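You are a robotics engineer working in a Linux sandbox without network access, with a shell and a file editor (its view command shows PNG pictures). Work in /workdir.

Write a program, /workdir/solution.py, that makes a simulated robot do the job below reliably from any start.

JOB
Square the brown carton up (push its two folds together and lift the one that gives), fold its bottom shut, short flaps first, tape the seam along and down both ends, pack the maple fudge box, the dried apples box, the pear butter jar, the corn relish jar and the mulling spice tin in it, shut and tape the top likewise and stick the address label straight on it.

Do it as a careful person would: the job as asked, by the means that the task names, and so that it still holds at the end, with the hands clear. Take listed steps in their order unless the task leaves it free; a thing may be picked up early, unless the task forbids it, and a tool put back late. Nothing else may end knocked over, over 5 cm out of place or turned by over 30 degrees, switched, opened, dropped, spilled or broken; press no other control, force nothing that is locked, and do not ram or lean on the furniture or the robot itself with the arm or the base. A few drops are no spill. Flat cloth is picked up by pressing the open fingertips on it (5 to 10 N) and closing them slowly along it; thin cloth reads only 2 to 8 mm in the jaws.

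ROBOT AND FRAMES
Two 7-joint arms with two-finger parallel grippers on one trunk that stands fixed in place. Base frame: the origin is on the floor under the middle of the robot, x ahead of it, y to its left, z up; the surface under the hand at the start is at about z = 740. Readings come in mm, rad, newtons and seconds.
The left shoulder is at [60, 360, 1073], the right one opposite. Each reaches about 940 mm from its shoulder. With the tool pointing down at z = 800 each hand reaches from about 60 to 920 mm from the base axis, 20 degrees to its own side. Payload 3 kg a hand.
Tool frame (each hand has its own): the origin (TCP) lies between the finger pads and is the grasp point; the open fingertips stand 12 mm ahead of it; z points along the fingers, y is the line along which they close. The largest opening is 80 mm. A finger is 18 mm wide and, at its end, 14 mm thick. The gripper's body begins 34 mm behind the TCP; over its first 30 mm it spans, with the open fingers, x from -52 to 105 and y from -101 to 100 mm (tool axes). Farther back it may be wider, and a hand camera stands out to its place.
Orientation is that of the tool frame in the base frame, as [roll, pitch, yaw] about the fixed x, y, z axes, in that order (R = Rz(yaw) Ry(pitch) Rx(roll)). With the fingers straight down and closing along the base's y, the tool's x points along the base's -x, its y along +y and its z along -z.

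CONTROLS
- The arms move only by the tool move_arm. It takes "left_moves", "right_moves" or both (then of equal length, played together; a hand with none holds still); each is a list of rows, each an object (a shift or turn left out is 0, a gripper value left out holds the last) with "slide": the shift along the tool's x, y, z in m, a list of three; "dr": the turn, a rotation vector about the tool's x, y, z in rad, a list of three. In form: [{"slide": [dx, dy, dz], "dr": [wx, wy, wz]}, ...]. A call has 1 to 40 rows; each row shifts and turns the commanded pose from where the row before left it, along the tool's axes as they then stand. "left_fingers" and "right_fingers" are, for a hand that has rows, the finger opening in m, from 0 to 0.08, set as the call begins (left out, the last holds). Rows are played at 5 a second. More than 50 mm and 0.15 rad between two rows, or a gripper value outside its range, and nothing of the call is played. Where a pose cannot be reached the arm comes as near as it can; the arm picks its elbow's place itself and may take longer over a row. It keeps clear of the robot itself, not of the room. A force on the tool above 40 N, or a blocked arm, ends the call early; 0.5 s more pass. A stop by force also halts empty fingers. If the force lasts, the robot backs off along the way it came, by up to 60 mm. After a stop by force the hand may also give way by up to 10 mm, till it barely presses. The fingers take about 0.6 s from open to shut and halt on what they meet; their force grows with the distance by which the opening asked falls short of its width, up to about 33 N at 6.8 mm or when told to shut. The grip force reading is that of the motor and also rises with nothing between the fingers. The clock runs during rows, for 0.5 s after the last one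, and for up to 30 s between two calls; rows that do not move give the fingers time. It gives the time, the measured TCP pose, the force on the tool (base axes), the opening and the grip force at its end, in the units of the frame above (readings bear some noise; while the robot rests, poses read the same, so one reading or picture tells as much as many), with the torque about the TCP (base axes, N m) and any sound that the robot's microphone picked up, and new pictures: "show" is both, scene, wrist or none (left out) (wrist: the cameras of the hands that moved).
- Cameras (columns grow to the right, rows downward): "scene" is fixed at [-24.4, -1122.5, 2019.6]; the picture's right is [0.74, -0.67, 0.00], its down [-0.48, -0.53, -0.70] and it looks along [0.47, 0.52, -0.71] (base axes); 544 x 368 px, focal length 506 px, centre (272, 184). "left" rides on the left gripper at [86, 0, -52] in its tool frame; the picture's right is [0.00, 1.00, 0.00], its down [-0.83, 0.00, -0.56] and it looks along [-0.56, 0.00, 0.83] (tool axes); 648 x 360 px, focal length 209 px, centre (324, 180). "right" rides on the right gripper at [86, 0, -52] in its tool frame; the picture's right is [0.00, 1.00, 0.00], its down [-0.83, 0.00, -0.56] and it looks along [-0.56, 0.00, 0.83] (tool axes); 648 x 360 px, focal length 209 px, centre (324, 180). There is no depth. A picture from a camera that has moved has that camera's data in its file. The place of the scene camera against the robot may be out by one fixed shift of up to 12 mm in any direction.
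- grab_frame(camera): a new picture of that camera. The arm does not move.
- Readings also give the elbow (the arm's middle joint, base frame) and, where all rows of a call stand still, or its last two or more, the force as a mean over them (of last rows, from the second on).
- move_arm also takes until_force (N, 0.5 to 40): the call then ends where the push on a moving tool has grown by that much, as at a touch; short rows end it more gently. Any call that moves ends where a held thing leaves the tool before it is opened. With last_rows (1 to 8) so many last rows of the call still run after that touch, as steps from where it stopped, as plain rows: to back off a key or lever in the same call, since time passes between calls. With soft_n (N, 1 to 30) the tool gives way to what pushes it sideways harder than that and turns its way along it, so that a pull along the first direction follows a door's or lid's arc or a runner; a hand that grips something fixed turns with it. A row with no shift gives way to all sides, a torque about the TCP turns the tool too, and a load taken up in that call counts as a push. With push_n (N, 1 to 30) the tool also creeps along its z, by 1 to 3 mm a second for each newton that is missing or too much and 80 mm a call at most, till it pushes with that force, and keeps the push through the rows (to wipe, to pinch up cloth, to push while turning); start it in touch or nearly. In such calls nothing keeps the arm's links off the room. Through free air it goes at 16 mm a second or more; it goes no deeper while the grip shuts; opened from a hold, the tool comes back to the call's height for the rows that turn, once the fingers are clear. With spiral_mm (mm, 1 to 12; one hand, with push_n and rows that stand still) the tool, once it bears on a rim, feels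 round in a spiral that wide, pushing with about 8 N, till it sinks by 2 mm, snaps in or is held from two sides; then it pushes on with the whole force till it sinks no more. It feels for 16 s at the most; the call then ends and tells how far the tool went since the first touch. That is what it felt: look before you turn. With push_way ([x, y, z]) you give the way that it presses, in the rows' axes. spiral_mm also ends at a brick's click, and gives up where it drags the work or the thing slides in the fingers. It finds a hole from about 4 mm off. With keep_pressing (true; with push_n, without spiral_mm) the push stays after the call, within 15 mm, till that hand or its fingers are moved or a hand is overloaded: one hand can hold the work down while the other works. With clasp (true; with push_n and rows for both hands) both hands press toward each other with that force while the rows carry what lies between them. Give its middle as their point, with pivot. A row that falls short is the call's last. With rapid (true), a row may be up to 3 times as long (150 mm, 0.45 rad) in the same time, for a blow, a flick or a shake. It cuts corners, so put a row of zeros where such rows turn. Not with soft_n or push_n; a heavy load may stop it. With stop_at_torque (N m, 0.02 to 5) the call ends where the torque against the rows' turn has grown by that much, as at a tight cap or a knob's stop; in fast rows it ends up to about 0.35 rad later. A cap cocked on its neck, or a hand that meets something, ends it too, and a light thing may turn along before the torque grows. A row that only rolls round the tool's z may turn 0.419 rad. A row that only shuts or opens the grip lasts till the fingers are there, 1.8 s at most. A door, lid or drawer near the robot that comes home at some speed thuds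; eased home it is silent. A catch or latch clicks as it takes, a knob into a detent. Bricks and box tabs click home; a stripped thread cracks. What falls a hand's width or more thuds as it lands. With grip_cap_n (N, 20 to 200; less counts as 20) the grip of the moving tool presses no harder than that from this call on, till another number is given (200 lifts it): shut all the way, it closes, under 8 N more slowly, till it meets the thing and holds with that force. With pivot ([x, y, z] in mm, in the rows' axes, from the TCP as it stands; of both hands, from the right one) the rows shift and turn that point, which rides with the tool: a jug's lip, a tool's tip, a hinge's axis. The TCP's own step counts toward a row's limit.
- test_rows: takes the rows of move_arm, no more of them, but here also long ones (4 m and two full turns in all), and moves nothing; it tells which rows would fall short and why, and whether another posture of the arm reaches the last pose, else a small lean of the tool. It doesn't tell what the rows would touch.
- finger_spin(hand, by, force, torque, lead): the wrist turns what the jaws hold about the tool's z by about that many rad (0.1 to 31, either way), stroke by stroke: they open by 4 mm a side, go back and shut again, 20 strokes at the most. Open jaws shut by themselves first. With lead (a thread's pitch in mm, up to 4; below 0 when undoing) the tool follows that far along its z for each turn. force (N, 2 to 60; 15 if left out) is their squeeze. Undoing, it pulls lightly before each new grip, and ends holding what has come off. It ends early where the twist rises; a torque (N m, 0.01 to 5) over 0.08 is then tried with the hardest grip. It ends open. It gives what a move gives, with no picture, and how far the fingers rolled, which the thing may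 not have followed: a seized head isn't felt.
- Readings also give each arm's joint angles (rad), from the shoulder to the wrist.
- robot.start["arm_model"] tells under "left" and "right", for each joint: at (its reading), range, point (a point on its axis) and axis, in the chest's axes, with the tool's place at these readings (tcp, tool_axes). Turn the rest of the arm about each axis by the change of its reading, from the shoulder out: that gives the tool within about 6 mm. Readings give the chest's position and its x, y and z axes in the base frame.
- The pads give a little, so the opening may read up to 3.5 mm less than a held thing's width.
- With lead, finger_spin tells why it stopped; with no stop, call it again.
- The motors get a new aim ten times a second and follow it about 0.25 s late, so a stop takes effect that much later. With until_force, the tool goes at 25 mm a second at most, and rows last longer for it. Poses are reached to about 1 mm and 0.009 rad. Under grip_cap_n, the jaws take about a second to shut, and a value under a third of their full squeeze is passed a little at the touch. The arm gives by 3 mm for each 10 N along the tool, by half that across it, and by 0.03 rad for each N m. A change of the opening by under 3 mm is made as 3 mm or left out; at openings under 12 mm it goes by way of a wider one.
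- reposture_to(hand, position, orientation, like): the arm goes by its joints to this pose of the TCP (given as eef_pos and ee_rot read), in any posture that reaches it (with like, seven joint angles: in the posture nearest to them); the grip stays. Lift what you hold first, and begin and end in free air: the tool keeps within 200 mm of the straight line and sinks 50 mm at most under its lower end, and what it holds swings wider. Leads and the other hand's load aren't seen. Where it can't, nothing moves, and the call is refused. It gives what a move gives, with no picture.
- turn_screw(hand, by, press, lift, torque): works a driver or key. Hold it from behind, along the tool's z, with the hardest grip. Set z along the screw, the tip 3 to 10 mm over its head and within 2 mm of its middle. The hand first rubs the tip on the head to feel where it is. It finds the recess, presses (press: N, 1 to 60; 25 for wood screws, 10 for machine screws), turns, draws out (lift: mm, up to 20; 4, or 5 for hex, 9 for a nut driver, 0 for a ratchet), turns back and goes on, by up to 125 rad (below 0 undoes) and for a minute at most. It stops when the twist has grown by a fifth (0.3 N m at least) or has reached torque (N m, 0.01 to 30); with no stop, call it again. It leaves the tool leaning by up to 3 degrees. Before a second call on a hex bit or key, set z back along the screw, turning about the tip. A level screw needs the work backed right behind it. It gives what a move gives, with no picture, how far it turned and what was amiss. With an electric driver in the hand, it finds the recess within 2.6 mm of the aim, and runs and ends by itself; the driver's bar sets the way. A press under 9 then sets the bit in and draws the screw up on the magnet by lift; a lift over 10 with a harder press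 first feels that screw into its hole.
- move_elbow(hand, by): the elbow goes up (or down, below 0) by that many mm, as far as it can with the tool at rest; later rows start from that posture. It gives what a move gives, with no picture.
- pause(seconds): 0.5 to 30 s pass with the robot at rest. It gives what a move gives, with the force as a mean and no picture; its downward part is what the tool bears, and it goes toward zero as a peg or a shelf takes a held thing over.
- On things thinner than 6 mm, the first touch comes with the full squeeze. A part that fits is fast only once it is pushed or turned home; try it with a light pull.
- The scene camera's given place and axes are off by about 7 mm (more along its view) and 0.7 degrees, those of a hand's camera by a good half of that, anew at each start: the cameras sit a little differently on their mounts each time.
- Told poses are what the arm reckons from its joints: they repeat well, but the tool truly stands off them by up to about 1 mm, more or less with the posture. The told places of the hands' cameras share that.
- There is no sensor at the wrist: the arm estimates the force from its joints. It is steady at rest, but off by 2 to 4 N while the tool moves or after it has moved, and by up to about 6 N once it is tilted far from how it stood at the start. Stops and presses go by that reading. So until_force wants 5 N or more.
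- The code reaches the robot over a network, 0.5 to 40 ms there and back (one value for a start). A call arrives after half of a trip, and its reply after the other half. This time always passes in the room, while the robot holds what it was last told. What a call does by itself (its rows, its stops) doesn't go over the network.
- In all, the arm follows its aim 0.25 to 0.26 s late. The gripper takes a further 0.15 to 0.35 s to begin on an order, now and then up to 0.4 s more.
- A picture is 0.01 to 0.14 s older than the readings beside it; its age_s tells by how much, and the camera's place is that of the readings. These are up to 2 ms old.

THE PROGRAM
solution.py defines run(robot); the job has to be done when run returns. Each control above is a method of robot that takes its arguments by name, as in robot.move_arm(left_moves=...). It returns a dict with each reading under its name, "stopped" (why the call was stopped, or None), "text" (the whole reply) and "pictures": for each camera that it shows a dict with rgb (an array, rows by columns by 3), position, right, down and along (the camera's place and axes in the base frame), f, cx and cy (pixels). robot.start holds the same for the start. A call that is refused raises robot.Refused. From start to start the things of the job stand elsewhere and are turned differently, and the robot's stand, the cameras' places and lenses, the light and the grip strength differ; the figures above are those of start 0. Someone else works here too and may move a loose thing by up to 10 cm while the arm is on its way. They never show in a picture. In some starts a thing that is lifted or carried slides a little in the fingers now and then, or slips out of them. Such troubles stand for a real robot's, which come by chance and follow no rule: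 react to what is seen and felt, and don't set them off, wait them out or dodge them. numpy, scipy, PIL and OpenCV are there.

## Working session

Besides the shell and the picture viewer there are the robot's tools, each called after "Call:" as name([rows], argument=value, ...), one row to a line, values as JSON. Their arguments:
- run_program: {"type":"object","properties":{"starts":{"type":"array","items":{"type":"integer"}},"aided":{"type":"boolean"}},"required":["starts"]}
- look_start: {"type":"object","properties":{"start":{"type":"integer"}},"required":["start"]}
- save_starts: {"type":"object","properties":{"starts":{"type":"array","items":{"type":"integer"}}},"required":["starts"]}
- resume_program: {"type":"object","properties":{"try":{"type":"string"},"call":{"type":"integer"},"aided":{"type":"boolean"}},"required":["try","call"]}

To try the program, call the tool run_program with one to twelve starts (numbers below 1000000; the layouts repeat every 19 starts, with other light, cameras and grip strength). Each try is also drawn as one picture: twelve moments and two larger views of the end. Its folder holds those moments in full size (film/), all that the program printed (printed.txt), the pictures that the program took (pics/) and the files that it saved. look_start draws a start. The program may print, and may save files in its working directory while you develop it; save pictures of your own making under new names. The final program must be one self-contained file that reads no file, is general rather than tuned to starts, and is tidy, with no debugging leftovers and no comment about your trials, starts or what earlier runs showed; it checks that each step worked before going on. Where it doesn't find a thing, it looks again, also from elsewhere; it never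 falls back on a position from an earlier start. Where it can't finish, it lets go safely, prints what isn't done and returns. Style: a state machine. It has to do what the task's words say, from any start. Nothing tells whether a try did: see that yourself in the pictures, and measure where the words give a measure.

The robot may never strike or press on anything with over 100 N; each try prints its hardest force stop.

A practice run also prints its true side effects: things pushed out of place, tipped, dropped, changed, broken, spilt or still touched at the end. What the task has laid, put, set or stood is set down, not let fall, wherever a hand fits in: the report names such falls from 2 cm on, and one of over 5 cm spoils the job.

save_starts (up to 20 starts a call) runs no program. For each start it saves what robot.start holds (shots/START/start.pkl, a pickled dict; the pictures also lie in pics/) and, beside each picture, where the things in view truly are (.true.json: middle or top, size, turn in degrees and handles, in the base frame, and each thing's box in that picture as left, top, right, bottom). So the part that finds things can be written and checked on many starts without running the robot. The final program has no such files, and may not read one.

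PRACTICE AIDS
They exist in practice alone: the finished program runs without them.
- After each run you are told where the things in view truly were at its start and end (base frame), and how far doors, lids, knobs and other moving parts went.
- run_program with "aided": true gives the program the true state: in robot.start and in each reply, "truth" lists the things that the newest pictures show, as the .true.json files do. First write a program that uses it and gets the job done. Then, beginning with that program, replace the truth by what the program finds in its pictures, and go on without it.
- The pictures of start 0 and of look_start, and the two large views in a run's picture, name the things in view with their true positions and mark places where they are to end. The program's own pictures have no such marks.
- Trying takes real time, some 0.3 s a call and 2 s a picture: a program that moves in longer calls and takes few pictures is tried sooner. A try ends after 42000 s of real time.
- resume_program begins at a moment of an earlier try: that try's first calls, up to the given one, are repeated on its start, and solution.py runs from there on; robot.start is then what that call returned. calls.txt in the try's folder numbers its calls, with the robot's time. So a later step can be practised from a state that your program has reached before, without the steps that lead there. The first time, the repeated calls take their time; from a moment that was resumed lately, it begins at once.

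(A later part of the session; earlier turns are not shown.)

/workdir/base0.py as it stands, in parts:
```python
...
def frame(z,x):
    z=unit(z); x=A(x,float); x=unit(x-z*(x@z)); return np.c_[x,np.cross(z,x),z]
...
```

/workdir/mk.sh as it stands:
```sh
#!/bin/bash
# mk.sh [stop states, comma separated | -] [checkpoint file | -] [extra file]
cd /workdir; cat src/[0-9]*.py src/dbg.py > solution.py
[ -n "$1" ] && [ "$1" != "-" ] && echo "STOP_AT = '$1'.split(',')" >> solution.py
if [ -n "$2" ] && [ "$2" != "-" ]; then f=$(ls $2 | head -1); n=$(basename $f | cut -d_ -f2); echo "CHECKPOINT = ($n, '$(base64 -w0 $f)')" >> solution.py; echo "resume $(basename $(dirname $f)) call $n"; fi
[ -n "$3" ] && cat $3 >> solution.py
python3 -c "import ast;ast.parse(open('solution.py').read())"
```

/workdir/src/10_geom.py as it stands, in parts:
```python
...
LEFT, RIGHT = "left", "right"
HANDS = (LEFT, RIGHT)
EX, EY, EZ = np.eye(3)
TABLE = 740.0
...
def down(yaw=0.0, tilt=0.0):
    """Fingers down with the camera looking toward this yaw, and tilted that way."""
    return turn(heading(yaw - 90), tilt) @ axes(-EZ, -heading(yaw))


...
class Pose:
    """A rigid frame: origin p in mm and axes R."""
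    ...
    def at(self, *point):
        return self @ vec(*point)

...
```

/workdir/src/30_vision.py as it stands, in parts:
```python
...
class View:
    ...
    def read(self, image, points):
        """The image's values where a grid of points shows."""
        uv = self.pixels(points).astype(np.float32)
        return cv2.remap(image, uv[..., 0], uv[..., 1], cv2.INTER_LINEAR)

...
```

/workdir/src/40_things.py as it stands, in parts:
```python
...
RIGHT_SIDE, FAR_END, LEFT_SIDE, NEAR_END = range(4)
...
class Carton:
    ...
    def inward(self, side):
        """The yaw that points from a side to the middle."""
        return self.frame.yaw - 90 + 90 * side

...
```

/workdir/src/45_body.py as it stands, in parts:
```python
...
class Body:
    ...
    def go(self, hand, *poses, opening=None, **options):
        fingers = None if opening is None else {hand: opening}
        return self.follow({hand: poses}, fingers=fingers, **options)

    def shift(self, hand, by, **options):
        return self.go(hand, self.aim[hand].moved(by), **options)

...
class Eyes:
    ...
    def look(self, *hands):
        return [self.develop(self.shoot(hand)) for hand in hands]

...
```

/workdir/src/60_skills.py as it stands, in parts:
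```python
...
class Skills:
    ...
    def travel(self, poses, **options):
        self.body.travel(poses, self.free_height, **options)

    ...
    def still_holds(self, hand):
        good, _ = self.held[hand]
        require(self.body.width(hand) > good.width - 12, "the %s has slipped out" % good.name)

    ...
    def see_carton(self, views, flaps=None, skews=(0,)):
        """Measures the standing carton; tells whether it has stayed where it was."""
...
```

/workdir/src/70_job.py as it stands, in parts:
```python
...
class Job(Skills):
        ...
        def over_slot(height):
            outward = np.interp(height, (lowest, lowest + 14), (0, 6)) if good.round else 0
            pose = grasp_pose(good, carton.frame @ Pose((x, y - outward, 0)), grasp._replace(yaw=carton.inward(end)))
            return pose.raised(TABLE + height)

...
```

```bash
cd /workdir; cat src/70_job.py
```

```text
# ---------------------------------------------------------------- the job

ENDS = {LEFT: NEAR_END, RIGHT: FAR_END}
SIDES = {LEFT: LEFT_SIDE, RIGHT: RIGHT_SIDE}
STEPS = ("square the carton up", "fold the bottom shut", "tape the bottom", "pack the goods",
         "fold the top shut", "tape the top", "stick the label on")


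def nip(frame, along, height, pitch=40.0):
    """The pose with the fingertips at the edge of a sheet that runs along the x of a frame."""
    s, c = sin_cos(pitch)
    return tips_at(frame.at(along, 0, height), axes(frame.R[:, 0] * c - EZ * s, frame.R[:, 1]))


def clasp(frame, height, rolled, dip, gap):
    """The poses of two hands whose fingertips are a gap away from the long walls."""
    across = frame.R[:, 1]
    reach = HALF_WIDE + BOARD + gap + 9 * abs(sin_cos(dip)[0])
    return {hand: tips_at(frame.at(0, side * reach, height),
                          turn(across, -rolled) @ down(yaw_of(-side * across), 90 - dip))
            for hand, side in ((LEFT, -1), (RIGHT, 1))}


class Job(Skills):
    """The state machine: each state does one step, checks it and gives the name of the next."""

    def __init__(self, robot):
        super().__init__(robot)
        self.state = "survey"
        self.troubles = collections.Counter()
        self.visits = collections.Counter()
        self.done = set()
        self.shots, self.tools = [], []
        self.opened = 0.0

    def step(self):
        state = self.state
        self.visits[state] += 1
        try:
            require(self.visits[state] <= 30, "the step does not come to an end")
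            self.state = getattr(self, state)()
        except (Trouble, self.body.robot.Refused) as trouble:
            print("%s: %s" % (state.replace("_", " "), trouble))
            self.troubles[state] += 1
            self.state = "give_up"

    def give_up(self):
        print("Not done: " + "; ".join(step for step in STEPS if step not in self.done))

    # ---- making room

    def survey(self):
        """Looks at the table, from one more place each time, and plans where the work is done."""
        seen = len(self.shots) // 2
        for station in STATIONS[seen:max(3, seen + 1)]:
            self.shots += self.visit(station)
            self.tools += [(self.body.pose(hand), self.body.width(hand)) for hand in HANDS]
        require(self.eyes.calibrate(self.shots, self.tools), "the cameras do not see the finger pads")
        views = [self.eyes.develop(shot) for shot in self.shots]
        front, left = find_table_edges(views)
        area = front, 950, -500, left
        label, flat = find_label(views, area), find_flat_carton(views, area)
        gun = find_gun(views, (front, 950, -900, -300))
        require(label and flat and gun, "the label, the carton or the tape gun is not in sight")
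        taken, goods = feeder_solids(label) + gun_solids(gun), the_goods()
        for good in goods:
            good.frame = find_good(views, good, area, taken)
            require(good.frame, "the %s is not in sight" % good.name)
            taken += good.solids(good.frame)
        self.layout = Layout(self.body, (front, left), label, gun, flat, goods)
        self.shots = []
        return "clear"

    def clear(self):
        """Moves one good out of the way, till all stand where they can be packed from."""
        goods = [good for good in self.layout.goods if not self.layout.is_ready(good)]
        if not goods:
            return "drag"
        self.make_ready(sorted(goods, key=lambda good: -good.frame.p[1]))
        return "clear"

    def drag(self):
        """Draws the flat carton to where its near flaps stand out over the table's edge."""
        layout, body = self.layout, self.body

        def palm(frame, height):
            return tips_at(frame.at(110, 0, height), down(frame.yaw + 90))

        self.stand_by(LEFT)
        self.travel({RIGHT: palm(layout.flat, 160)}, fingers={RIGHT: 80})
        self.see_flat(self.eyes.look(RIGHT))
        off = layout.flat_site.inv() @ layout.flat
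        if abs(off.p[0]) < 12 and abs(off.p[1]) < 5 and abs(off.yaw) < 3:
            return "square"
        body.go(RIGHT, palm(layout.flat, 70))
        if self.see_flat(self.eyes.look(RIGHT)):
            require(body.go(RIGHT, palm(layout.flat, 22), step=10, until_force=12), "the fingers met something")
            body.go(RIGHT, palm(layout.flat, 5), step=4)
            path = drag_path(layout.flat, layout.flat_site, layout.obstacles())
            body.go(RIGHT, *(palm(frame, 5) for frame in path), step=12, swing=3)
            layout.flat = layout.flat_site
            body.go(RIGHT, palm(layout.flat, 50), step=15)
        return "drag"

    # ---- squaring up

    def at_fold(self, hand, x, height, tilt=0.0):
        """The pose with the fingertips against a fold of the lying carton."""
        flat = self.layout.flat
        return tips_at(flat.at(x, 0, height), down(flat.yaw + (180 if hand == RIGHT else 0), tilt), edge=-9)

    def lifting_fold(self, opened, inward=0.0):
        """The pose that has the right fold raised by an angle."""
        s, c = sin_cos(opened)
        radius = np.interp(opened, (80, 100), (150, 140))
        lower = np.interp(opened, (80, 100), (7, -3))
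        return self.at_fold(RIGHT, HALF_LONG - inward + radius * c + BOARD * s, radius * s - lower)

    def square(self):
        """Pushes the two folds together and lifts the right one, which gives."""
        body = self.body

        def push(keys, **options):
            return body.follow({LEFT: [self.at_fold(LEFT, *left) for left, _ in keys],
                                RIGHT: [self.at_fold(RIGHT, *right) for _, right in keys]}, **options)

        def arc(angles):
            tilts = [min(28, angle / 2) for angle in angles]
            inward = np.interp(angles, (18, 30, 45), (12, 7, 5))
            body.follow({LEFT: [self.at_fold(LEFT, -110, 1 + 9 * tilt / 28, tilt) for tilt in tilts],
                         RIGHT: [self.lifting_fold(*key) for key in zip(angles, inward)]}, step=12, swing=4)

        self.travel({LEFT: self.at_fold(LEFT, -122, 70), RIGHT: self.at_fold(RIGHT, 272, 70)},
                    fingers=dict.fromkeys(HANDS, 60))
        if not self.see_flat(self.eyes.look(*HANDS)):
            return "drag"
        require(push([((-122, 70), (272, 70)), ((-120, 6), (270, 6))], step=10, until_force=12),
                "the fingers met something beside the carton")
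        push([((-112, 3, -1), (260, 2, 2)), ((-108, -2, -1), (254, 2, 2)), ((-108, -2, -1), (224, 2, 2))], step=2)
        require(body.force(RIGHT) @ self.layout.flat.R[:, 0] > 12, "the folds are not between the hands")
        push([((-108, 0.3 * tilt - 2, tilt), (224, height, -tilt)) for height, tilt in
              ((2, 0), (6, 0), (10, 1), (15, 2), (20, 3), (25, 4), (30, 6), (40, 9))], step=2, swing=1)
        arc(np.arange(21, 76, 3))
        arc(np.arange(72, 23, -3))
        push([((-125, 12, 10), (262, 58, 0)), ((-135, 140, 0), (280, 140, 0))], step=15)
        self.opened = self.see_lying(self.eyes.look(*HANDS), np.arange(2, 50, 6))
        require(self.opened > 14, "the carton has not opened")
        return "stand"

    def stand(self):
        """Holds the carton by a flap, bends it past square so that it stays open, and stands it up."""
        layout, body = self.layout, self.body

        def pinch(inside):
            flat = layout.flat
            return Pose(flat.at(35, inside - LONG_HINGE - FLAP, 2), axes(flat.R[:, 1], -flat.R[:, 0]))

        body.go(LEFT, body.aim[LEFT].raised(900), pinch(-60).raised(900), pinch(-45), opening=28)
        body.settle(LEFT)
        before = layout.flat
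        self.opened = self.see_lying(self.eyes.look(*HANDS), self.opened + np.array([-4, 0, 4]))
        require(pinch(10 + TIP).p[0] < layout.front - 2, "the flap does not stand out over the table's edge")
        require(body.go(LEFT, pinch(-25), pinch(10), step=8, until_force=10), "the fingers met the flap's edge")
        require(2 < body.grip(LEFT, 0) < 6, "the flap is not in the jaws")
        outward = layout.flat.R[:, 0]
        first = self.lifting_fold(self.opened).moved(outward * 15)
        body.go(RIGHT, first.moved(outward * 15 + EZ * 60), first, step=20, opening=60)
        angles = [*np.arange(self.opened, 135, 5), *np.arange(135, 64, -5)]
        body.go(RIGHT, *map(self.lifting_fold, angles), step=15)
        body.go(RIGHT, body.aim[RIGHT].moved(outward * 50), body.aim[RIGHT].moved(outward * 130 + EZ * 80))
        self.opened = self.see_lying(self.eyes.look(RIGHT), np.arange(45, 100, 6))
        require(self.opened > 60, "the carton does not stay open")
        self.stand_by(RIGHT)

        grip, hinge = body.aim[LEFT], -outward
        body.shift(LEFT, EZ * 80, step=12)
        body.go(LEFT, *(Pose(grip.p + shift, turn(hinge, angle) @ grip.R)
                        for shift, angle in (((16, 30, 208), 45), ((36, 50, 288), 90))), step=15, swing=4)
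        site = level(*layout.work_site.p, FIRST_YAW)
        self.carton = Carton(site, self.opened)

        def hanging(height, lean):
            return Pose(site.at(-17, 74, height), turn(site.R[:, 0], lean) @ down(FIRST_YAW + 178))

        body.go(LEFT, hanging(285, 3), step=15, swing=5)
        require(body.width(LEFT) > 2, "the carton has slipped out")
        body.go(LEFT, hanging(258, 3), hanging(251, 0), step=4, until_force=8)
        body.grip(LEFT, 30)
        body.go(LEFT, hanging(330, 0))
        return "bottom_short"

    # ---- shutting

    def bottom_short(self):
        """Pushes both short flaps down at once, which also brings the carton square."""
        carton, body = self.carton, self.body

        def pushing(inside, height, tilt=55):
            return {hand: tips_at(carton.on_flap(end, 0, height, face=0) + heading(carton.inward(end)) * inside,
                                  down(carton.inward(end), tilt), inset=8) for hand, end in ENDS.items()}

        self.watch(skews=range(-4, 5))
        if not self.approach(pushing(-60, 110, 20), dict.fromkeys(HANDS, 40)):
            return "bottom_short"
        body.together([pushing(-60, 110, 20), pushing(-40, 55)], step=20)
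        body.together([pushing(*key) for key in ((-10, 55), (10, 53), (22, 46), (24, 30), (24, 15), (24, 0))], step=8)
        body.together([pushing(24, 30), pushing(-30, 70), pushing(-60, 130, 20)], step=20)
        carton.skew, carton.upper = 88, [0, 55, 0, 55]
        self.watch(dict.fromkeys(ENDS.values(), (0, 90)), range(-2, 3))
        require(min(carton.upper[end] for end in ENDS.values()) > 40, "a short flap has not stayed down")
        require(abs(carton.skew - 90) < 8, "the carton is not square")
        self.done.add("square the carton up")
        return "turn"

    def turn(self):
        """Turns the carton so that its seam points at the robot."""
        if within(self.carton.frame, self.layout.work_site, 14, 5):
            return "long_flaps"
        self.carry_by_flap(RIGHT_SIDE, self.layout.work_site)
        self.watch()
        return "turn"

    def long_flaps(self):
        """Folds the long flaps over the short ones, and leaves the left hand on them."""
        carton, body = self.carton, self.body
        folded_out = carton.upper[RIGHT_SIDE] < -30

        def over_short_flaps(height):
            return tips_at(carton.over(0, -42, height), down(carton.frame.yaw + 90))

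        def right_flap(keys):
            return [self.on_flap(RIGHT_SIDE, *key, -28, 9 if key[0] > -40 else None) for key in keys]

        def hook(angle, radius):
            finger = carton.frame.R[:, 1] * (40 + np.clip(angle / 3, 0, 4))
            return tips_at(carton.on_flap(LEFT_SIDE, angle, radius, 62) + finger,
                           down(carton.inward(NEAR_END), 28), edge=9)

        if not self.approach({LEFT: over_short_flaps(110), RIGHT: right_flap([(-50, 170, 40)])[0]},
                             {LEFT: 80, RIGHT: 70}):
            return "long_flaps"
        way_in = [(-95, 120, 55), (-98, 58, 60)] if folded_out else [(-30, 100, 65), (-22, 72, 78)]
        body.follow({LEFT: [over_short_flaps(110), over_short_flaps(55)], RIGHT: right_flap(way_in)}, step=30)
        body.go(LEFT, over_short_flaps(-7), step=8)
        keys = [(-75, 56, 62), (-50, 58, 68), (-25, 54, 74), (0, 62, 78)] if folded_out else [(0, 68, 78)]
        keys += [(15, 62, 78), (30, 57, 78), (45, 53, 78), (62, 49, 82), (78, 45, 86), (94, 42, 89)]
        body.go(RIGHT, *right_flap(keys), step=6)
        body.go(LEFT, over_short_flaps(60), over_short_flaps(120), step=20)
        if folded_out:
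            def left_flap(keys):
                return [self.on_flap(LEFT_SIDE, *key, 20) for key in keys]

            body.go(LEFT, *left_flap([(-40, 170, 20), (-95, 120, 50), (-98, 58, 55)]), step=30)
            body.go(LEFT, *left_flap([(angle, 56, 55) for angle in (-75, -50, -25, 0, 25)] + [(50, 52, 55)]), step=8)
            body.go(LEFT, *left_flap([(0, 80, 50), (-10, 130, 30)]), step=30)
        body.go(LEFT, hook(-8, 125), hook(-20, 66), step=30)
        body.go(LEFT, *(hook(*key) for key in ((0, 64), (20, 60), (45, 52), (70, 44), (92, 40))), step=6)
        across = carton.frame.R[:, 1]
        body.go(RIGHT, *(body.aim[RIGHT].moved(EZ * 8 + across * out) for out in (3, 73)), step=30)
        body.shift(LEFT, EZ * -7, step=4)
        carton.upper = list(SHUT)
        body.travel({RIGHT: self.watch_pose(RIGHT)}, TABLE + carton.top + 100, fingers={RIGHT: 80})
        self.see_carton(self.eyes.look(*HANDS), dict.fromkeys(SIDES.values(), (-30, 93)))
        require(min(carton.upper) > 78, "a long flap is not down")
        carton.upper = list(SHUT)
        self.done.add("fold the top shut" if carton.lower == SHUT else "fold the bottom shut")
        return "tape"

    def tape(self):
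        """Runs the tape up the far end, along the seam and down the near end."""
        carton, body = self.carton, self.body
        seam, across, _ = carton.frame.R.T

        def holding(y, height):
            return tips_at(carton.over(30, y, height), down(carton.inward(LEFT_SIDE), 55), edge=9)

        self.stand_by(RIGHT)
        self.take_gun()
        self.roll((-165, 40, -10), (-140, -52, -22), step=16, swing=4)
        body.settle(RIGHT)
        self.gun_sits_well()
        far, _ = self.bear_on((-117, -52), -22, (1, 0), 4.5)
        self.roll((far, -50, -22), (far, -4, -22), (far, 9, -22), (far + 6, 16, -18), (far + 16, 16, -10))
        self.gun_sits_well()
        _, high = self.bear_on((far + 16, 9), -10, (0, -1), 3.3)
        self.roll((far + 110, high, -10), step=5)

        body.shift(LEFT, EZ * 35 + seam * 20, step=8)
        body.settle(LEFT)
        body.shift(LEFT, seam * 20 - across * 140, opening=20)
        body.go(LEFT, holding(-110, 40), holding(-62, 12), step=30)
        body.go(LEFT, holding(-62, -5), step=4)

        self.gun_sits_well()
        near = far + 236.5
        self.roll((near - 80, high, 0), (near - 40, high, 12), (near - 16, high + 1, 22), (near - 3, high + 1, 30),
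                  (near + 7, 2, 40), (near + 8, -8, 50), (near + 5, -15, 55))
        near, _ = self.bear_on((near - 4, -16), 55, (-1, 0), 3.5)
        self.roll((near, -56, 55))
        for lean in (44, 39, 35, 31, 27):
            self.roll((near + (44 - lean) * 0.3, -56, lean), swing=2)
            if body.heard("snap"):
                break
        else:
            raise Trouble("the tape has not been cut")
        self.roll((150, -56, lean), step=5)
        self.roll((200, 0, 30), step=12)
        body.shift(LEFT, EZ * 40, step=8)
        self.stand_by(LEFT)
        self.roll((180, 100, 20), (0, 100, 0), (-150, 100, 0), step=25, swing=6)
        self.return_gun()
        self.stand_by(RIGHT)
        self.watch()
        self.done.add("tape the top" if carton.lower == SHUT else "tape the bottom")
        return "label" if carton.lower == SHUT else "flip"

    def flip(self):
        """Takes the carton between the fingertips of both hands and rolls it over."""
        carton, body = self.carton, self.body
        low, dip, squeeze = 104.0, 16.0, -4.0
        high = carton.top - BOARD / 2 - low
        if not self.approach(clasp(carton.frame, 250, 0, 55, 70), dict.fromkeys(HANDS, 80)):
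            return "flip"
        start, goal = carton.frame, self.layout.work_site
        body.together([clasp(start, 190, 0, 35, 45), clasp(start, low + 30, 0, dip + 4, 20),
                       clasp(start, low, 0, dip, 12)], step=15)
        body.settle(*HANDS)
        body.together([clasp(start, low, 0, dip, squeeze)], step=4)
        body.together([clasp(start, low + 40, 0, dip, squeeze)], step=6)
        body.together([clasp(start.toward(goal, min(1, rolled / 60)),
                             np.interp(rolled, (0, 40, 100, 180), (low + 40, 190, 180, high + 40)),
                             rolled, np.interp(rolled, (0, 90), (dip, -dip)), squeeze)
                       for rolled in range(10, 181, 10)], step=12, swing=4)
        body.together([clasp(goal, high, 180, -dip, squeeze)], step=6)
        body.together([clasp(goal, high, 180, -dip, 10)], step=4)
        carton.frame, carton.upper, carton.lower = goal, list(STRAIGHT), SHUT
        body.together([clasp(goal, 150, 180, -25, 50), clasp(goal, 300, 180, -55, 110)])
        self.stand_by(*HANDS)
        self.watch()
        return "fold_out"

    def fold_out(self):
        """Bends the long flaps outward, so that a hand fits into the carton."""
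        carton, body = self.carton, self.body

        def spreading(angle, radius):
            edge = np.interp(angle, (-100, -50), (-9, 9))
            return {hand: tips_at(carton.on_flap(side, angle, radius, face=-1), down(carton.inward(side), 15), edge)
                    for hand, side in SIDES.items()}

        if not self.approach(spreading(6, 115), dict.fromkeys(HANDS, 60)):
            return "fold_out"
        body.together([spreading(6, 115), spreading(8, 60)], step=15)
        body.together([spreading(*key) for key in ((0, 60), (-20, 58), (-45, 55), (-70, 52), (-90, 50),
                                                   (-105, 48), (-120, 46), (-135, 45), (-155, 45))], step=6)
        body.together([spreading(*key) for key in ((-120, 50), (-90, 55), (-60, 70), (-50, 130))], step=10)
        carton.upper = [-78, 0, -78, 0]
        self.watch(dict.fromkeys(SIDES.values(), (-110, 10)))
        require(max(carton.upper[side] for side in SIDES.values()) < -62, "a long flap has not stayed out")
        return "pack"

    def pack(self):
        """Puts the next good into the carton."""
        carton, body = self.carton, self.body
        good = next((good for good in self.layout.goods if not good.packed), None)
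        if good is None:
            self.done.add("pack the goods")
            return "top_short"
        grasp = self.layout.packing_grasp(good, self.carton_room())
        if grasp is None:
            self.make_ready([good])
            return "pack"
        if not self.take(LEFT, good, grasp):
            return "pack"
        x, y, pitch = SLOTS[good.name]
        end = FAR_END if x > 0 else NEAR_END
        lowest = 82 + abs(pitch) / 4

        def over_slot(height):
            outward = np.interp(height, (lowest, lowest + 14), (0, 6)) if good.round else 0
            pose = grasp_pose(good, carton.frame @ Pose((x, y - outward, 0)), grasp._replace(yaw=carton.inward(end)))
            return pose.raised(TABLE + height)

        body.shift(LEFT, EZ * 25, step=8)
        self.travel({LEFT: over_slot(self.free_height - TABLE), RIGHT: self.watch_pose(RIGHT)}, step=25)
        self.still_holds(LEFT)
        self.see_carton(self.eyes.look(RIGHT))
        body.go(LEFT, over_slot(self.free_height - TABLE), over_slot(175), step=20)
        require(body.go(LEFT, over_slot(lowest + 14), over_slot(lowest), step=5, until_force=8)
                or body.pose(LEFT).p[2] < TABLE + lowest + 6, "the %s does not go in" % good.name)
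        self.still_holds(LEFT)
        body.grip(LEFT, good.width + 4, grip_cap_n=200)
        del self.held[LEFT]
        good.packed = True
        body.go(LEFT, body.aim[LEFT].raised(TABLE + 125), step=10)
        body.go(LEFT, body.aim[LEFT].raised(self.free_height))
        self.eyes.look(LEFT)
        return "pack"

    def top_short(self):
        """Folds the short flaps down from above, so far that they stay low."""
        carton, body = self.carton, self.body

        def pushing(angle, radius):
            return {LEFT: self.on_flap(NEAR_END, angle, radius, 12),
                    RIGHT: self.on_flap(FAR_END, angle, radius, np.interp(angle, (-15, 20), (-4, 4)))}

        self.watch(dict.fromkeys(SIDES.values(), (-110, -40)))
        if not self.approach(pushing(-10, 115), dict.fromkeys(HANDS, 50)):
            return "top_short"
        body.together([pushing(-10, 115), pushing(-14, 60)], step=15)
        body.together([pushing(*key) for key in ((0, 58), (20, 56), (45, 50), (70, 42), (90, 34),
                                                 (105, 30), (120, 30))], step=6)
        body.together([pushing(*key) for key in ((90, 28), (40, 40), (-10, 80), (-15, 130))], step=15)
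        carton.upper[FAR_END] = carton.upper[NEAR_END] = 55
        self.watch(dict.fromkeys(ENDS.values(), (0, 90)))
        require(min(carton.upper[end] for end in ENDS.values()) > 35, "a short flap has not stayed down")
        return "long_flaps"

    # ---- the label

    def label(self):
        """Peels the label off its feeder, lays it along the seam and wipes it down."""
        layout, carton, body = self.layout, self.carton, self.body
        lane = hand_solids(20, nip(layout.label, -8, LABEL_HIGH + 18)) + hand_solids(20, nip(layout.label, 11, LABEL_HIGH))
        if clearance(lane, self.carton_room()) < 10:
            sites = (level(layout.front + 110, y, TABLE, 180) for y in range(-100, -400, -15))
            self.draw_by_top(next(site for site in sites if clearance(lane, carton.solids(site)) > 28))
            self.watch()
            return "label"
        self.stand_by(RIGHT)
        self.travel({LEFT: nip(layout.label, -50, LABEL_HIGH + 90, 45)}, fingers={LEFT: 20})
        sheet = layout.label.moved(EZ * LABEL_HIGH)
        body.go(LEFT, nip(sheet, -20, 45), step=20)
        body.go(LEFT, nip(sheet, -8, 18), nip(sheet, 11, 0), step=5)
        body.grip(LEFT, 0)
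        peeled = [nip(sheet, 23 + run - (11 + run) / 2, (11 + run) * 0.866) for run in (30, 60, 95)]
        body.go(LEFT, *peeled, nip(sheet, 40, 130), step=4)
        place = carton.frame @ level(LABEL_LONG / 2, -28, carton.top, 180)
        body.go(LEFT, nip(sheet, 40, 160), nip(place, 42, 120), step=20, swing=4)
        body.settle(LEFT)
        body.go(LEFT, *(nip(place, *key) for key in ((42, 70), (38, 60), (28, 45), (20, 28), (15, 18))), step=4)
        body.grip(LEFT, 8)
        body.go(LEFT, nip(place, -10, 20), step=4)
        body.go(LEFT, nip(place, -40, 60), step=8)
        return "wipe"

    def wipe(self):
        """Presses the label down from its middle to both ends."""
        carton, body = self.carton, self.body

        def finger(x, height):
            return tips_at(carton.over(x, -28, height), down(carton.inward(NEAR_END), 30), edge=9)

        body.go(LEFT, finger(60, 70), finger(0, 25), opening=0)
        for opening in (0, 26, 48):
            body.grip(LEFT, opening)
            for end in (-1, 1):
                body.go(LEFT, finger(0, 8), finger(0, -3), finger(end * 60, -3), step=5)
                body.go(LEFT, finger(end * 60, 14), finger(0, 14), step=20)
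        body.go(LEFT, finger(0, 80))
        self.watch()
        self.done.add("stick the label on")
        return "finish"

    def finish(self):
        self.stand_by(*HANDS)


def run(robot):
    job = Job(robot)
    while job.state:
        job.step()
```

```bash
cd /workdir; cat src/dbg.py rv.py
```

```text
# ---------------------------------------------------------------- debugging
import io, pickle, base64, zlib, time, traceback
np.set_printoptions(precision=1, suppress=True, linewidth=200)
CHECKPOINT, STOP_AT, HOOK = None, (), None
TRUTH, NOW, RECORDS = {}, {}, []
def log(*a):
    with open("log.txt", "a") as f: print(*a, file=f)
def short(n):
    w = n.split()[2:]
    return ("k" if w[0] == "back" else w[0][0]) + w[1][0]
class Spy:
    def __init__(s, robot, n=0):
        s.robot, s.n, s.start, s.Refused, s.t, s.last = robot, n, robot.start, robot.Refused, 0, ""
    def __getattr__(s, name):
        def call(**k):
            try: r = getattr(s.robot, name)(**k)
            finally: s.n += 1
            s.t = r.get("time_s", s.t)
            if name == "grab_frame":
                if s.last != name: NOW.clear()
                for t in r.get("truth", []): TRUTH[t["name"]] = NOW[t["name"]] = t
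                r["pictures"][k["camera"]]["n"] = s.n
            else:
                out = "  #%d t=%.0f" % (s.n, s.t) + (" repose" if name == "reposture_to" else "")
                for h in HANDS:
                    if h + "_moves" in k or k.get("hand") == h:
                        p = np.array(r[h + "_eef_pos"])
                        out += " %s%s e%s F%s w%.1f" % (h[0].upper(), np.round(p).astype(int), p - s.body.aim[h].p, np.array(r[h + "_contact_force"]), r[h + "_width"])
                known = ("time_s", "left_", "right_", "chest", "left joints", "right joints", "stops so far")
                log(out, " | ".join(l for l in r["text"].split("\n") if not l.startswith(known))[:260])
            s.last = name
            return r
        return call
class Packer(pickle.Pickler):
    def persistent_id(s, o):
        if isinstance(o, Spy): return "SPY"
        if isinstance(o, type) and o.__name__ in globals() and o.__module__ == Pose.__module__: return o.__name__
def pack_obj(o):
    f = io.BytesIO(); Packer(f).dump(o); return zlib.compress(f.getvalue())
def unpack_obj(b, spy=None):
    u = pickle.Unpickler(io.BytesIO(zlib.decompress(b))); u.persistent_load = lambda k: spy if k == "SPY" else globals()[k]
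    return u.load()
_develop = Eyes.develop
def develop(s, shot):
    v = _develop(s, shot); v.meta = (shot[1].get("n"), shot[0], v.frame, s.gain[shot[0]], np.packbits(v.free)); return v
Eyes.develop = develop
def flaps_now():
    return " ".join(sorted("%s%d" % (short(n), t["now"]) for n, t in NOW.items() if "now" in t and n.startswith("brown carton") and t["now"] != 0))
def off(name, frame, key="centre"):
    t = NOW.get(name)
    return "-" if not t else "%s yaw%+.0f tilt%d" % (frame.inv() @ vec(*(t[key][0] if key == "handles" else t[key])), wrap(t["yaw"] - frame.yaw, 180), t["tilt"])
SCORE = [0]
_fit = fit
def fit(*a, **k):
    r = _fit(*a, **k); SCORE[0] = r[1]; return r
def spy_on(name, tell):
    inner = getattr(Skills, name)
    def outer(s, *a, **k):
        views = next(x for x in a if isinstance(x, list) and isinstance(x[0], View)); t0 = time.process_time()
        rec = dict(kind=name, state=s.state, views=[v.meta for v in views], args=copy.deepcopy([x for x in a if x is not views]), carton=copy.deepcopy(s.carton), flat=s.layout.flat, gun=s.layout.gun, truth=dict(NOW))
        RECORDS.append(rec)
        try:
            r = inner(s, *a, **k); return r
        finally:
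            rec["after"] = copy.deepcopy(s.carton)
            log(" >#%d %s %s sc%.2f %.1fs" % (s.body.robot.n, name, tell(s, *a), SCORE[0], time.process_time() - t0))
    setattr(Skills, name, outer)
spy_on("see_good", lambda s, g, *a: "%s %s true %s" % (g.name[:5], g.frame.p[:2], off(g.name, g.frame)))
for _n in ("see_flat", "see_lying"): spy_on(_n, lambda s, *a: "%s %.1f true %s %s" % (s.layout.flat.p[:2], s.layout.flat.yaw, off("brown carton", s.layout.flat), flaps_now()))
spy_on("see_gun", lambda s, *a: "%s %.1f true %s" % (s.layout.gun.p[:2], s.layout.gun.yaw, off("red tape gun", s.layout.gun, "handles")))
spy_on("see_carton", lambda s, *a: "%s %.1f sk%d %s true %s %s" % (s.carton.frame.p[:2], s.carton.frame.yaw, s.carton.skew, np.array(s.carton.upper, int), off("brown carton", s.carton.frame), flaps_now()))
_handle = Skills.see_handle
def see_handle(s):
    r = _handle(s); log(" >#%d handle %s true %s" % (s.body.robot.n, r, off("red tape gun", s.body.pose(RIGHT), "handles"))); return r
Skills.see_handle = see_handle
def run(robot):
    if CHECKPOINT:
        spy = Spy(robot, CHECKPOINT[0]); job = unpack_obj(base64.b64decode(CHECKPOINT[1]), spy)
    else:
        spy = Spy(robot); job = Job(spy)
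    spy.body = job.body
    if HOOK: HOOK(job)
    while job.state and job.state not in STOP_AT:
        state = job.state; t0 = time.time()
        log("== %s #%d t=%.0f" % (state, spy.n, spy.t))
        try: job.step()
        except Exception: print(traceback.format_exc()[-900:]); job.state = None
        if state == "survey" and job.layout:
            L = job.layout; NOW.update(TRUTH)
            log(" > edges", L.front, L.left, "sites", L.flat_site.p[:2], L.work_site.p[:2], "label", off("address label", L.label), "flat", off("brown carton", L.flat), "gun", off("red tape gun", L.gun, "handles"), *[off(g.name, g.frame)[:12] for g in L.goods])
        if job.state:
            job.body.state = {k: v for k, v in job.body.state.items() if k not in ("pictures", "truth")}
            open("ck_%d_%s.bin" % (spy.n, job.state), "wb").write(pack_obj(job))
        open("seen.bin", "wb").write(pack_obj(RECORDS))
        log("   (%.0f s)" % (time.time() - t0))
    print("ended after %s #%d t=%.0f" % (state, spy.n, spy.t))
# helpers to replay pictures of a run offline
import glob, json, sys
from PIL import Image
for f in sorted(glob.glob('/workdir/src/[0-9]*.py')) + ['/workdir/src/dbg.py']: exec(compile(open(f).read(), f, 'exec'))
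exec(open('/workdir/vis.py').read().split("def draw(")[1].join(["def draw(", ""]))
CAM = Pose((86, 0, -52), axes((-0.56, 0, 0.83), (0, 1, 0)))
def rundir(r): return sorted(glob.glob('/workdir/runs/%s*' % r))[0]
def ck(r, which='*'): return unpack_obj(open(sorted(glob.glob(rundir(r) + '/ck_%s*.bin' % which), key=lambda f: int(f.split('ck_')[1].split('_')[0]))[-1], 'rb').read())
def pics(r, cam='*'): return sorted(glob.glob(rundir(r) + '/pics/*_%s.png' % cam), key=lambda f: (int(f.split('/')[-1].split('_')[0]), f))
def load(f, job=None, opening=80):
    p = json.load(open(f[:-3] + 'json')); p['rgb'] = np.array(Image.open(f).convert('RGB')); hand = f.split('_')[-1][:-4]
    raw = View(p); tool = raw.frame @ CAM.inv()
    v = View(p, job.eyes.mount[hand], job.eyes.gain[hand]) if job else raw
    v.cover(hand_solids(opening, tool)[:8]); v.tool = tool; v.name = f.split('/')[-1][:-4]
    return v
```

```bash
cd /workdir; python3 - <<'EOF'
import re
s=open('src/70_job.py').read()
old=s[s.index("        body.shift(LEFT, EZ * 25, step=8)\n        self.travel({LEFT: over_slot"):s.index("        body.go(LEFT, over_slot(self.free_height - TABLE), over_slot(175), step=20)")]
new='''        beside = Pose(carton.frame.at(-30, 270, self.free_height - TABLE), down(carton.inward(RIGHT_SIDE), 15))
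        body.shift(LEFT, EZ * 25, step=8)
        self.travel({LEFT: over_slot(self.free_height - TABLE), RIGHT: beside}, step=30)
        self.still_holds(LEFT)
        self.see_carton(self.eyes.look(*HANDS))
'''
s=s.replace(old,new)
open('src/70_job.py','w').write(s)
EOF
ls runs/062_start42/ck_* runs/062_start46/ck_*; ./mk.sh top_short 'runs/062_start42/ck_*_pack.bin'
```

```text
runs/062_start42/ck_114_bottom_short.bin
runs/062_start42/ck_126_turn.bin
runs/062_start42/ck_139_long_flaps.bin
runs/062_start42/ck_139_turn.bin
runs/062_start42/ck_153_tape.bin
runs/062_start42/ck_210_flip.bin
runs/062_start42/ck_227_fold_out.bin
runs/062_start42/ck_22_clear.bin
runs/062_start42/ck_236_pack.bin
runs/062_start42/ck_244_give_up.bin
runs/062_start42/ck_33_clear.bin
runs/062_start42/ck_44_clear.bin
runs/062_start42/ck_46_clear.bin
runs/062_start42/ck_48_clear.bin
runs/062_start42/ck_61_clear.bin
runs/062_start42/ck_74_clear.bin
runs/062_start42/ck_74_drag.bin
runs/062_start42/ck_84_drag.bin
runs/062_start42/ck_86_square.bin
runs/062_start42/ck_97_stand.bin
runs/062_start42/ck_9_clear.bin
runs/062_start46/ck_108_stand.bin
runs/062_start46/ck_125_bottom_short.bin
runs/062_start46/ck_137_turn.bin
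runs/062_start46/ck_150_long_flaps.bin
runs/062_start46/ck_150_turn.bin
runs/062_start46/ck_164_tape.bin
runs/062_start46/ck_22_clear.bin
runs/062_start46/ck_241_flip.bin
runs/062_start46/ck_258_fold_out.bin
runs/062_start46/ck_267_pack.bin
runs/062_start46/ck_275_give_up.bin
runs/062_start46/ck_33_clear.bin
runs/062_start46/ck_44_clear.bin
runs/062_start46/ck_46_clear.bin
runs/062_start46/ck_57_clear.bin
runs/062_start46/ck_59_clear.bin
runs/062_start46/ck_72_clear.bin
runs/062_start46/ck_85_clear.bin
runs/062_start46/ck_85_drag.bin
runs/062_start46/ck_95_drag.bin
runs/062_start46/ck_97_square.bin
runs/062_start46/ck_9_clear.bin
resume 062_start42 call 236
```

Call:
resume_program(try="062_start42", call=236, aided=true)

```text
start 42: the program ran to its end; ended at 632 s after 44 calls; force stops 0; side effects: parcel butter is still touched; maple fudge box was let fall 4 cm into its place; dried apples box was let fall 3 cm into its place; picture: runs/063_start42/film.png
truly, at the start (base frame, mm): brown carton middle [749.0, -267.0, 742.0], turned -91.0 degrees; maple fudge box middle [731.0, -48.0, 758.0], turned 129.0 degrees; brown carton inside top [700.0, -266.0, 818.0], turned -91.0 degrees; dried apples box middle [715.0, 56.0, 762.0], turned -82.0 degrees; pear butter jar middle [607.0, -17.0, 763.0], turned -108.0 degrees; corn relish jar middle [582.0, 199.0, 763.0], turned -92.0 degrees; mulling spice tin middle [631.0, 106.0, 760.0], turned -68.0 degrees; address label middle [887.0, 30.0, 815.0], turned -86.0 degrees; brown carton back bottom flap middle [654.0, -415.0, 751.0], turned to 0.0 degrees (shut 90.0, open 0.0); brown carton right bottom flap middle [657.0, -446.0, 744.0], turned to -0.0 degrees (shut 90.0, open 0.0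); brown carton front bottom flap middle [655.0, -265.0, 742.0], turned to 0.0 degrees (shut 90.0, open 0.0); brown carton left bottom flap middle [660.0, -235.0, 748.0], turned to 0.0 degrees (shut 90.0, open 0.0); brown carton back wall middle [747.0, -417.0, 751.0], turned to 178.0 degrees (shut 90.0, open 0.0); brown carton right wall middle [747.0, -447.0, 744.0], turned to 2.0 degrees (shut 90.0, open 0.0); label feeder middle [913.0, 32.0, 777.0], turned -86.0 degrees; brown carton left wall middle [750.0, -237.0, 748.0], turned to 2.0 degrees (shut 90.0, open 0.0)
truly, at the end (base frame, mm): brown carton middle [621.0, -149.0, 797.0], turned 166.0 degrees; maple fudge box middle [676.0, -107.0, 765.0], turned 164.0 degrees; brown carton inside top [640.0, -74.0, 748.0], turned 166.0 degrees; pear butter jar middle [706.0, -60.0, 813.0], turned -79.0 degrees; corn relish jar middle [582.0, 199.0, 763.0], turned -92.0 degrees; mulling spice tin middle [697.0, 254.0, 760.0], turned -135.0 degrees; address label middle [887.0, 30.0, 815.0], turned -86.0 degrees; brown carton left wall middle [741.0, -100.0, 797.0], turned to 87.4 degrees (shut 90.0, open 0.0); brown carton left top flap middle [741.0, -100.0, 887.0], turned to 0.0 degrees (shut 90.0, open 0.0); brown carton back wall middle [653.0, 2.0, 797.0], turned to 92.6 degrees (shut 90.0, open 0.0); brown carton left bottom flap middle [703.0, -92.0, 745.0], turned to 89.8 degrees (shut 90.0, open 0.0); brown carton back top flap middle [662.0, 38.0, 862.0], turned to -76.8 degrees (shut 90.0, open 0.0); brown carton back bottom flap middle [644.0, -35.0, 742.0], turned to 90.1 degrees (shut 90.0, open 0.0); brown carton front bottom flap middle [631.0, -112.0, 742.0], turned to 90.1 degrees (shut 90.0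, open 0.0); brown carton front top flap middle [612.0, -185.0, 860.0], turned to -78.8 degrees (shut 90.0, open 0.0); brown carton right bottom flap middle [571.0, -55.0, 745.0], turned to 89.8 degrees (shut 90.0, open 0.0)
truly, parts that move: brown carton back bottom flap turns from 90 (shut) to 0 (open) degrees: 0 at the start, -0.9 to 90.2 on the way, 90.1 at the end; brown carton right bottom flap turns from 90 (shut) to 0 (open) degrees: -0 at the start, -0 to 113 on the way, 89.8 at the end; brown carton front bottom flap turns from 90 (shut) to 0 (open) degrees: 0 at the start, -3.4 to 90.2 on the way, 90.1 at the end; brown carton left bottom flap turns from 90 (shut) to 0 (open) degrees: 0 at the start, 0 to 112.1 on the way, 89.8 at the end; brown carton back wall turns from 90 (shut) to 0 (open) degrees: 178 at the start, 89.5 to 178 on the way, 92.6 at the end; brown carton right wall turns from 90 (shut) to 0 (open) degrees: 2 at the start, 2 to 90.5 on the way, 87.4 at the end; brown carton left wall turns from 90 (shut) to 0 (open) degrees: 2 at the start, 2 to 90.5 on the way, 87.4 at the end; brown carton back top flap turns from 90 (shut) to 0 (open) degrees: 0 at the start, -149.6 to 1 on the way, -76.8 at the end
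pack: the pear butter jar does not go in
Not done: pack the goods; fold the top shut; tape the top; stick the label on
ended after give_up #280 t=632
```

```bash
cd /workdir; cat runs/063_start42/log.txt; ls runs/063_start42/pics | tail -20; cat strip.py; cat vis.py | head -40
```

```text
== pack #236 t=0
  #237 t=542 R[ 540 -480 1059] e[ 0.  -0.4 -1.2] F[-0.5  0.1 -0.2] w79.9 
  #238 t=543 repose R[ 540 -480 1060] e[ 0.2 -0.1  1.7] F[0.3 0.5 0.7] w79.9 
  #239 t=547 L[718 333 819] e[ 0.1 -1.2 -1. ] F[ 0.1 -0.3  0.9] w62.5 
 >#240 see_good maple [718.1 332.1] true [-0.5 -1.4 18. ] yaw+1 tilt0 sc0.77 0.5s
  #241 t=550 L[719 334 778] e[ 0.2  0.3 -0.2] F[-0.3  0.5  0.7] w62.5 
  #242 t=552 L[719 334 778] e[ 0.3  0.3 -0.1] F[-0.1  0.7  0.5] w46.2 
  #243 t=554 L[718 334 803] e[-0.4 -0.1  0. ] F[-2.4  2.  -1.7] w46.2 
  #244 t=559 L[ 685 -106  974] e[ 0.2 -0.2 -1. ] F[-0.2  0.7 -0.6] w46.2 R[ 607 -339  975] e[-1.1  1.5  0.1] F[ 1.2 -1.2 -0.3] w79.9 
 >#246 see_carton [628.5 -68.2] 163.8 sk88 [-83   0 -76   0] true [-14.8  77.7  57. ] yaw+2 tilt90 fb90 ft-79 kb90 kt-77 kw92 lb89 lw87 rw87 sc0.48 3.2s
  #247 t=564 L[ 674 -106  916] e[ 0.1 -0.   0.5] F[ 0.6 -0.2 -1. ] w46.2 
  #248 t=568 L[ 675 -106  827] e[1.2 0.2 1.2] F[-0.6 -0.7  1.1] w46.2 
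  #249 t=570 L[ 675 -106  826] e[1.5 0.4 0.7] F[-1.2  1.9  1.5] w52.2 
  #250 t=571 L[ 675 -106  866] e[1.1 0.3 0.6] F[-1.4  0.7  0. ] w52.2 
  #251 t=572 L[ 674 -106  975] e[0.4 0.9 0.5] F[-2.2  0.4 -0.5] w52.2 
   (45 s)
== pack #252 t=572
  #253 t=575 R[ 540 -480 1060] e[-0.1 -0.5  0.1] F[-0.3  1.1  0. ] w79.9 
  #254 t=576 repose R[ 540 -480 1060] e[0.3 0.7 0.2] F[-1.5  0.3  0.1] w79.9 
  #255 t=580 L[610 266 821] e[-1.1 -0.5  0.8] F[-0.2  1.2  1.9] w65.1 
 >#256 see_good dried [611.1 264.2] true [-1.3 -1.6 22. ] yaw+0 tilt0 sc0.79 0.5s
  #257 t=583 L[612 266 786] e[ 0.6  0.3 -0.3] F[-1.8  1.4  2.7] w65.1 
  #258 t=585 L[612 266 786] e[ 0.5  0.3 -0.2] F[-1.9  1.3  2.8] w48.5 
  #259 t=586 L[612 266 810] e[ 0.6  0.1 -0.4] F[-0.5  0.3  1.3] w48.5 
  #260 t=591 L[568 -75 973] e[ 0.9 -0.6 -1.9] F[ 0.3  0.7 -1. ] w48.5 R[ 582 -336  974] e[-0.4 -0.7 -0.5] F[ 0.1 -2.5 -0.7] w79.9 
 >#262 see_carton [639.3 -71.2] 168.1 sk88 [-83   0 -76   0] true [ 2.8 80.1 57. ] yaw-3 tilt90 fb90 ft-79 kt-77 kw92 rb89 rw87 sc0.51 3.2s
  #263 t=595 L[578 -82 916] e[-0.2 -0.2  1. ] F[-2.   1.2  0.3] w48.5 
  #264 t=600 L[579 -82 826] e[ 0.5 -0.   1.2] F[-0.9 -0.9  0. ] w48.5 
  #265 t=601 L[579 -82 826] e[ 0.6 -0.   1.1] F[-0.9 -0.6  0.8] w53.6 
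  #266 t=602 L[578 -82 867] e[ 0.1 -0.1  1.6] F[-2.   0.5  0.1] w53.6 
  #267 t=604 L[578 -82 976] e[-0.1  0.3  1.5] F[-0.2 -1.7  0.4] w53.6 
   (45 s)
== pack #268 t=604
  #269 t=607 R[ 539 -479 1060] e[-1.2  0.7  0.4] F[ 0.6 -1.3 -1.1] w79.9 
  #270 t=608 repose R[ 540 -480 1060] e[ 0.9 -0.2 -0.2] F[ 0.5 -0.7 -1. ] w79.9 
  #271 t=612 L[780 244 824] e[0.3 0.5 3.5] F[-1.7  0.   1.9] w62.5 
 >#272 see_good pear  [779.4 241.3] true [-1.5 -0.9 23. ] yaw-67 tilt0 sc0.63 0.4s
  #273 t=614 L[780 243 788] e[ 0.2 -0.4 -1.3] F[-0.4 -0.2  1.2] w62.5 
  #274 t=617 L[780 243 788] e[-0.1 -0.2 -1. ] F[-1.  -0.3  1.5] w45.1 
  #275 t=618 L[779 243 812] e[-0.6  0.  -1.9] F[ 0.6  0.6 -0.2] w45.1 
  #276 t=622 L[706 -55 973] e[ 1.1 -1.3 -1.7] F[-1.   0.8 -0.2] w45.1 R[ 612 -342  974] e[-0.5 -0.4 -0.2] F[-1.9 -2.7  0.2] w79.9 
 >#278 see_carton [639.1 -76.7] 167.6 sk88 [-83   0 -76   0] true [ 2.9 75.7 57. ] yaw-3 tilt90 fb90 ft-79 kb90 kt-76 kw92 lb89 lw87 rw87 sc0.48 3.3s
  #279 t=627 L[705 -59 915] e[ 0.6  0.4 -0.3] F[-0.4 -0.2 -0.9] w45.1 
  #280 t=632 L[706 -60 837] e[ 2.1  5.1 11.5] F[ 0.1 -0.3 -2.2] w45.1 stopped in row 19 (left hand): the force on the tool changed by as much as was asked; the commanded pose now lies on the row's line, as far along as the tool got
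   (39 s)
== give_up #280 t=632
   (0 s)
288_left.json
288_left.png
289_right.json
289_right.png
296_left.json
296_left.png
300_left.json
300_left.png
305_left.json
305_left.png
306_right.json
306_right.png
313_left.json
313_left.png
317_left.json
317_left.png
322_left.json
322_left.png
323_right.json
323_right.png
#!/usr/bin/env python3
# strip.py run cam n scale cols [crop] [rot]
import sys,glob
from PIL import Image
run,cam,n,sc,cols=sys.argv[1],sys.argv[2],sys.argv[3],float(sys.argv[4]),int(sys.argv[5])
d=sorted(glob.glob(f'/workdir/runs/{run}*'))[-1]
fs=sorted(glob.glob(f'{d}/pics/*{cam}.png'),key=lambda f:(int(f.split('/')[-1].split('_')[0]),f))
if ':' in n: a,b=n.split(':'); fs=fs[int(a) if a else None:int(b) if b else None]
elif ',' in n: fs=[fs[int(k)] for k in n.split(',') if k]
else: fs=fs[-int(n):]
ims=[]
from PIL import ImageDraw
for f in fs:
    im=Image.open(f).convert('RGB')
    if len(sys.argv)>6 and sys.argv[6]!='-': im=im.crop(tuple(map(int,sys.argv[6].split(','))))
    if len(sys.argv)>7: im=im.rotate(180)
    im=im.resize((int(im.width*sc),int(im.height*sc)),Image.LANCZOS); ImageDraw.Draw(im).text((3,3),f.split('/')[-1][:-4],fill=(0,0,255)); ims.append(im)
w=max(i.width for i in ims); h=max(i.height for i in ims)
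W=Image.new('RGB',(w*min(cols,len(ims)),h*((len(ims)+cols-1)//cols)))
for j,i in enumerate(ims): W.paste(i,((j%cols)*w,(j//cols)*h))
W.save('/workdir/v/a.png'); print(W.size)
import glob,pickle,time,sys
from PIL import Image
for f in sorted(glob.glob('/workdir/src/[1-4]*.py')): exec(compile(open(f).read(),f,'exec'))
np.set_printoptions(precision=1,suppress=True,linewidth=200)
def mk(p,m=Pose(),g=1):
    v=View(p,m,g); v.cover(hand_solids(p['width'],Pose(*p['tool']))[:6]); return v
def survey(f):
    d=pickle.load(open(f,'rb')); out=[]
    mounts=find_mounts([(p['hand'],mk(p),Pose(*p['tool']),p['width']) for p in d['views']])
    for h in HANDS:
        P=[v for v in d['views'] if v['hand']==h]; V=[mk(p) for p in P]
        grid=table_grid(np.arange(600,900,6.),np.arange(-500,250,6.),TABLE)
        cols=[np.median(v.read(v.rgb,grid)[v.read(v.free,grid)>0],0) for v in V]
        out+=[mk(p,mounts[h],WOOD/np.median(cols,0)) for p in P]
    return out,d,mounts
def draw(v,solids,frame,im=None,col=(0,255,255),s=1):
    if im is None: im=cv2.resize(np.clip(v.rgb*(0.6+0.4*v.free[...,None]),0,255).astype(np.uint8),None,fx=s,fy=s,interpolation=cv2.INTER_CUBIC)
    p,_=outline(solids,frame,v,5)
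    for u in (v.pixels(frame@p)+.5)*s-.5:
        x,y=np.round(u).astype(int)
        if 0<=x<im.shape[1] and 0<=y<im.shape[0]: im[y,x]=col
    return im
def save(ims,cols):
    ims=list(ims); ims+=[ims[0]*0]*(-len(ims)%cols)
    Image.fromarray(np.vstack([np.hstack(ims[k:k+cols]) for k in range(0,len(ims),cols)])).save('/workdir/v/a.png')
```

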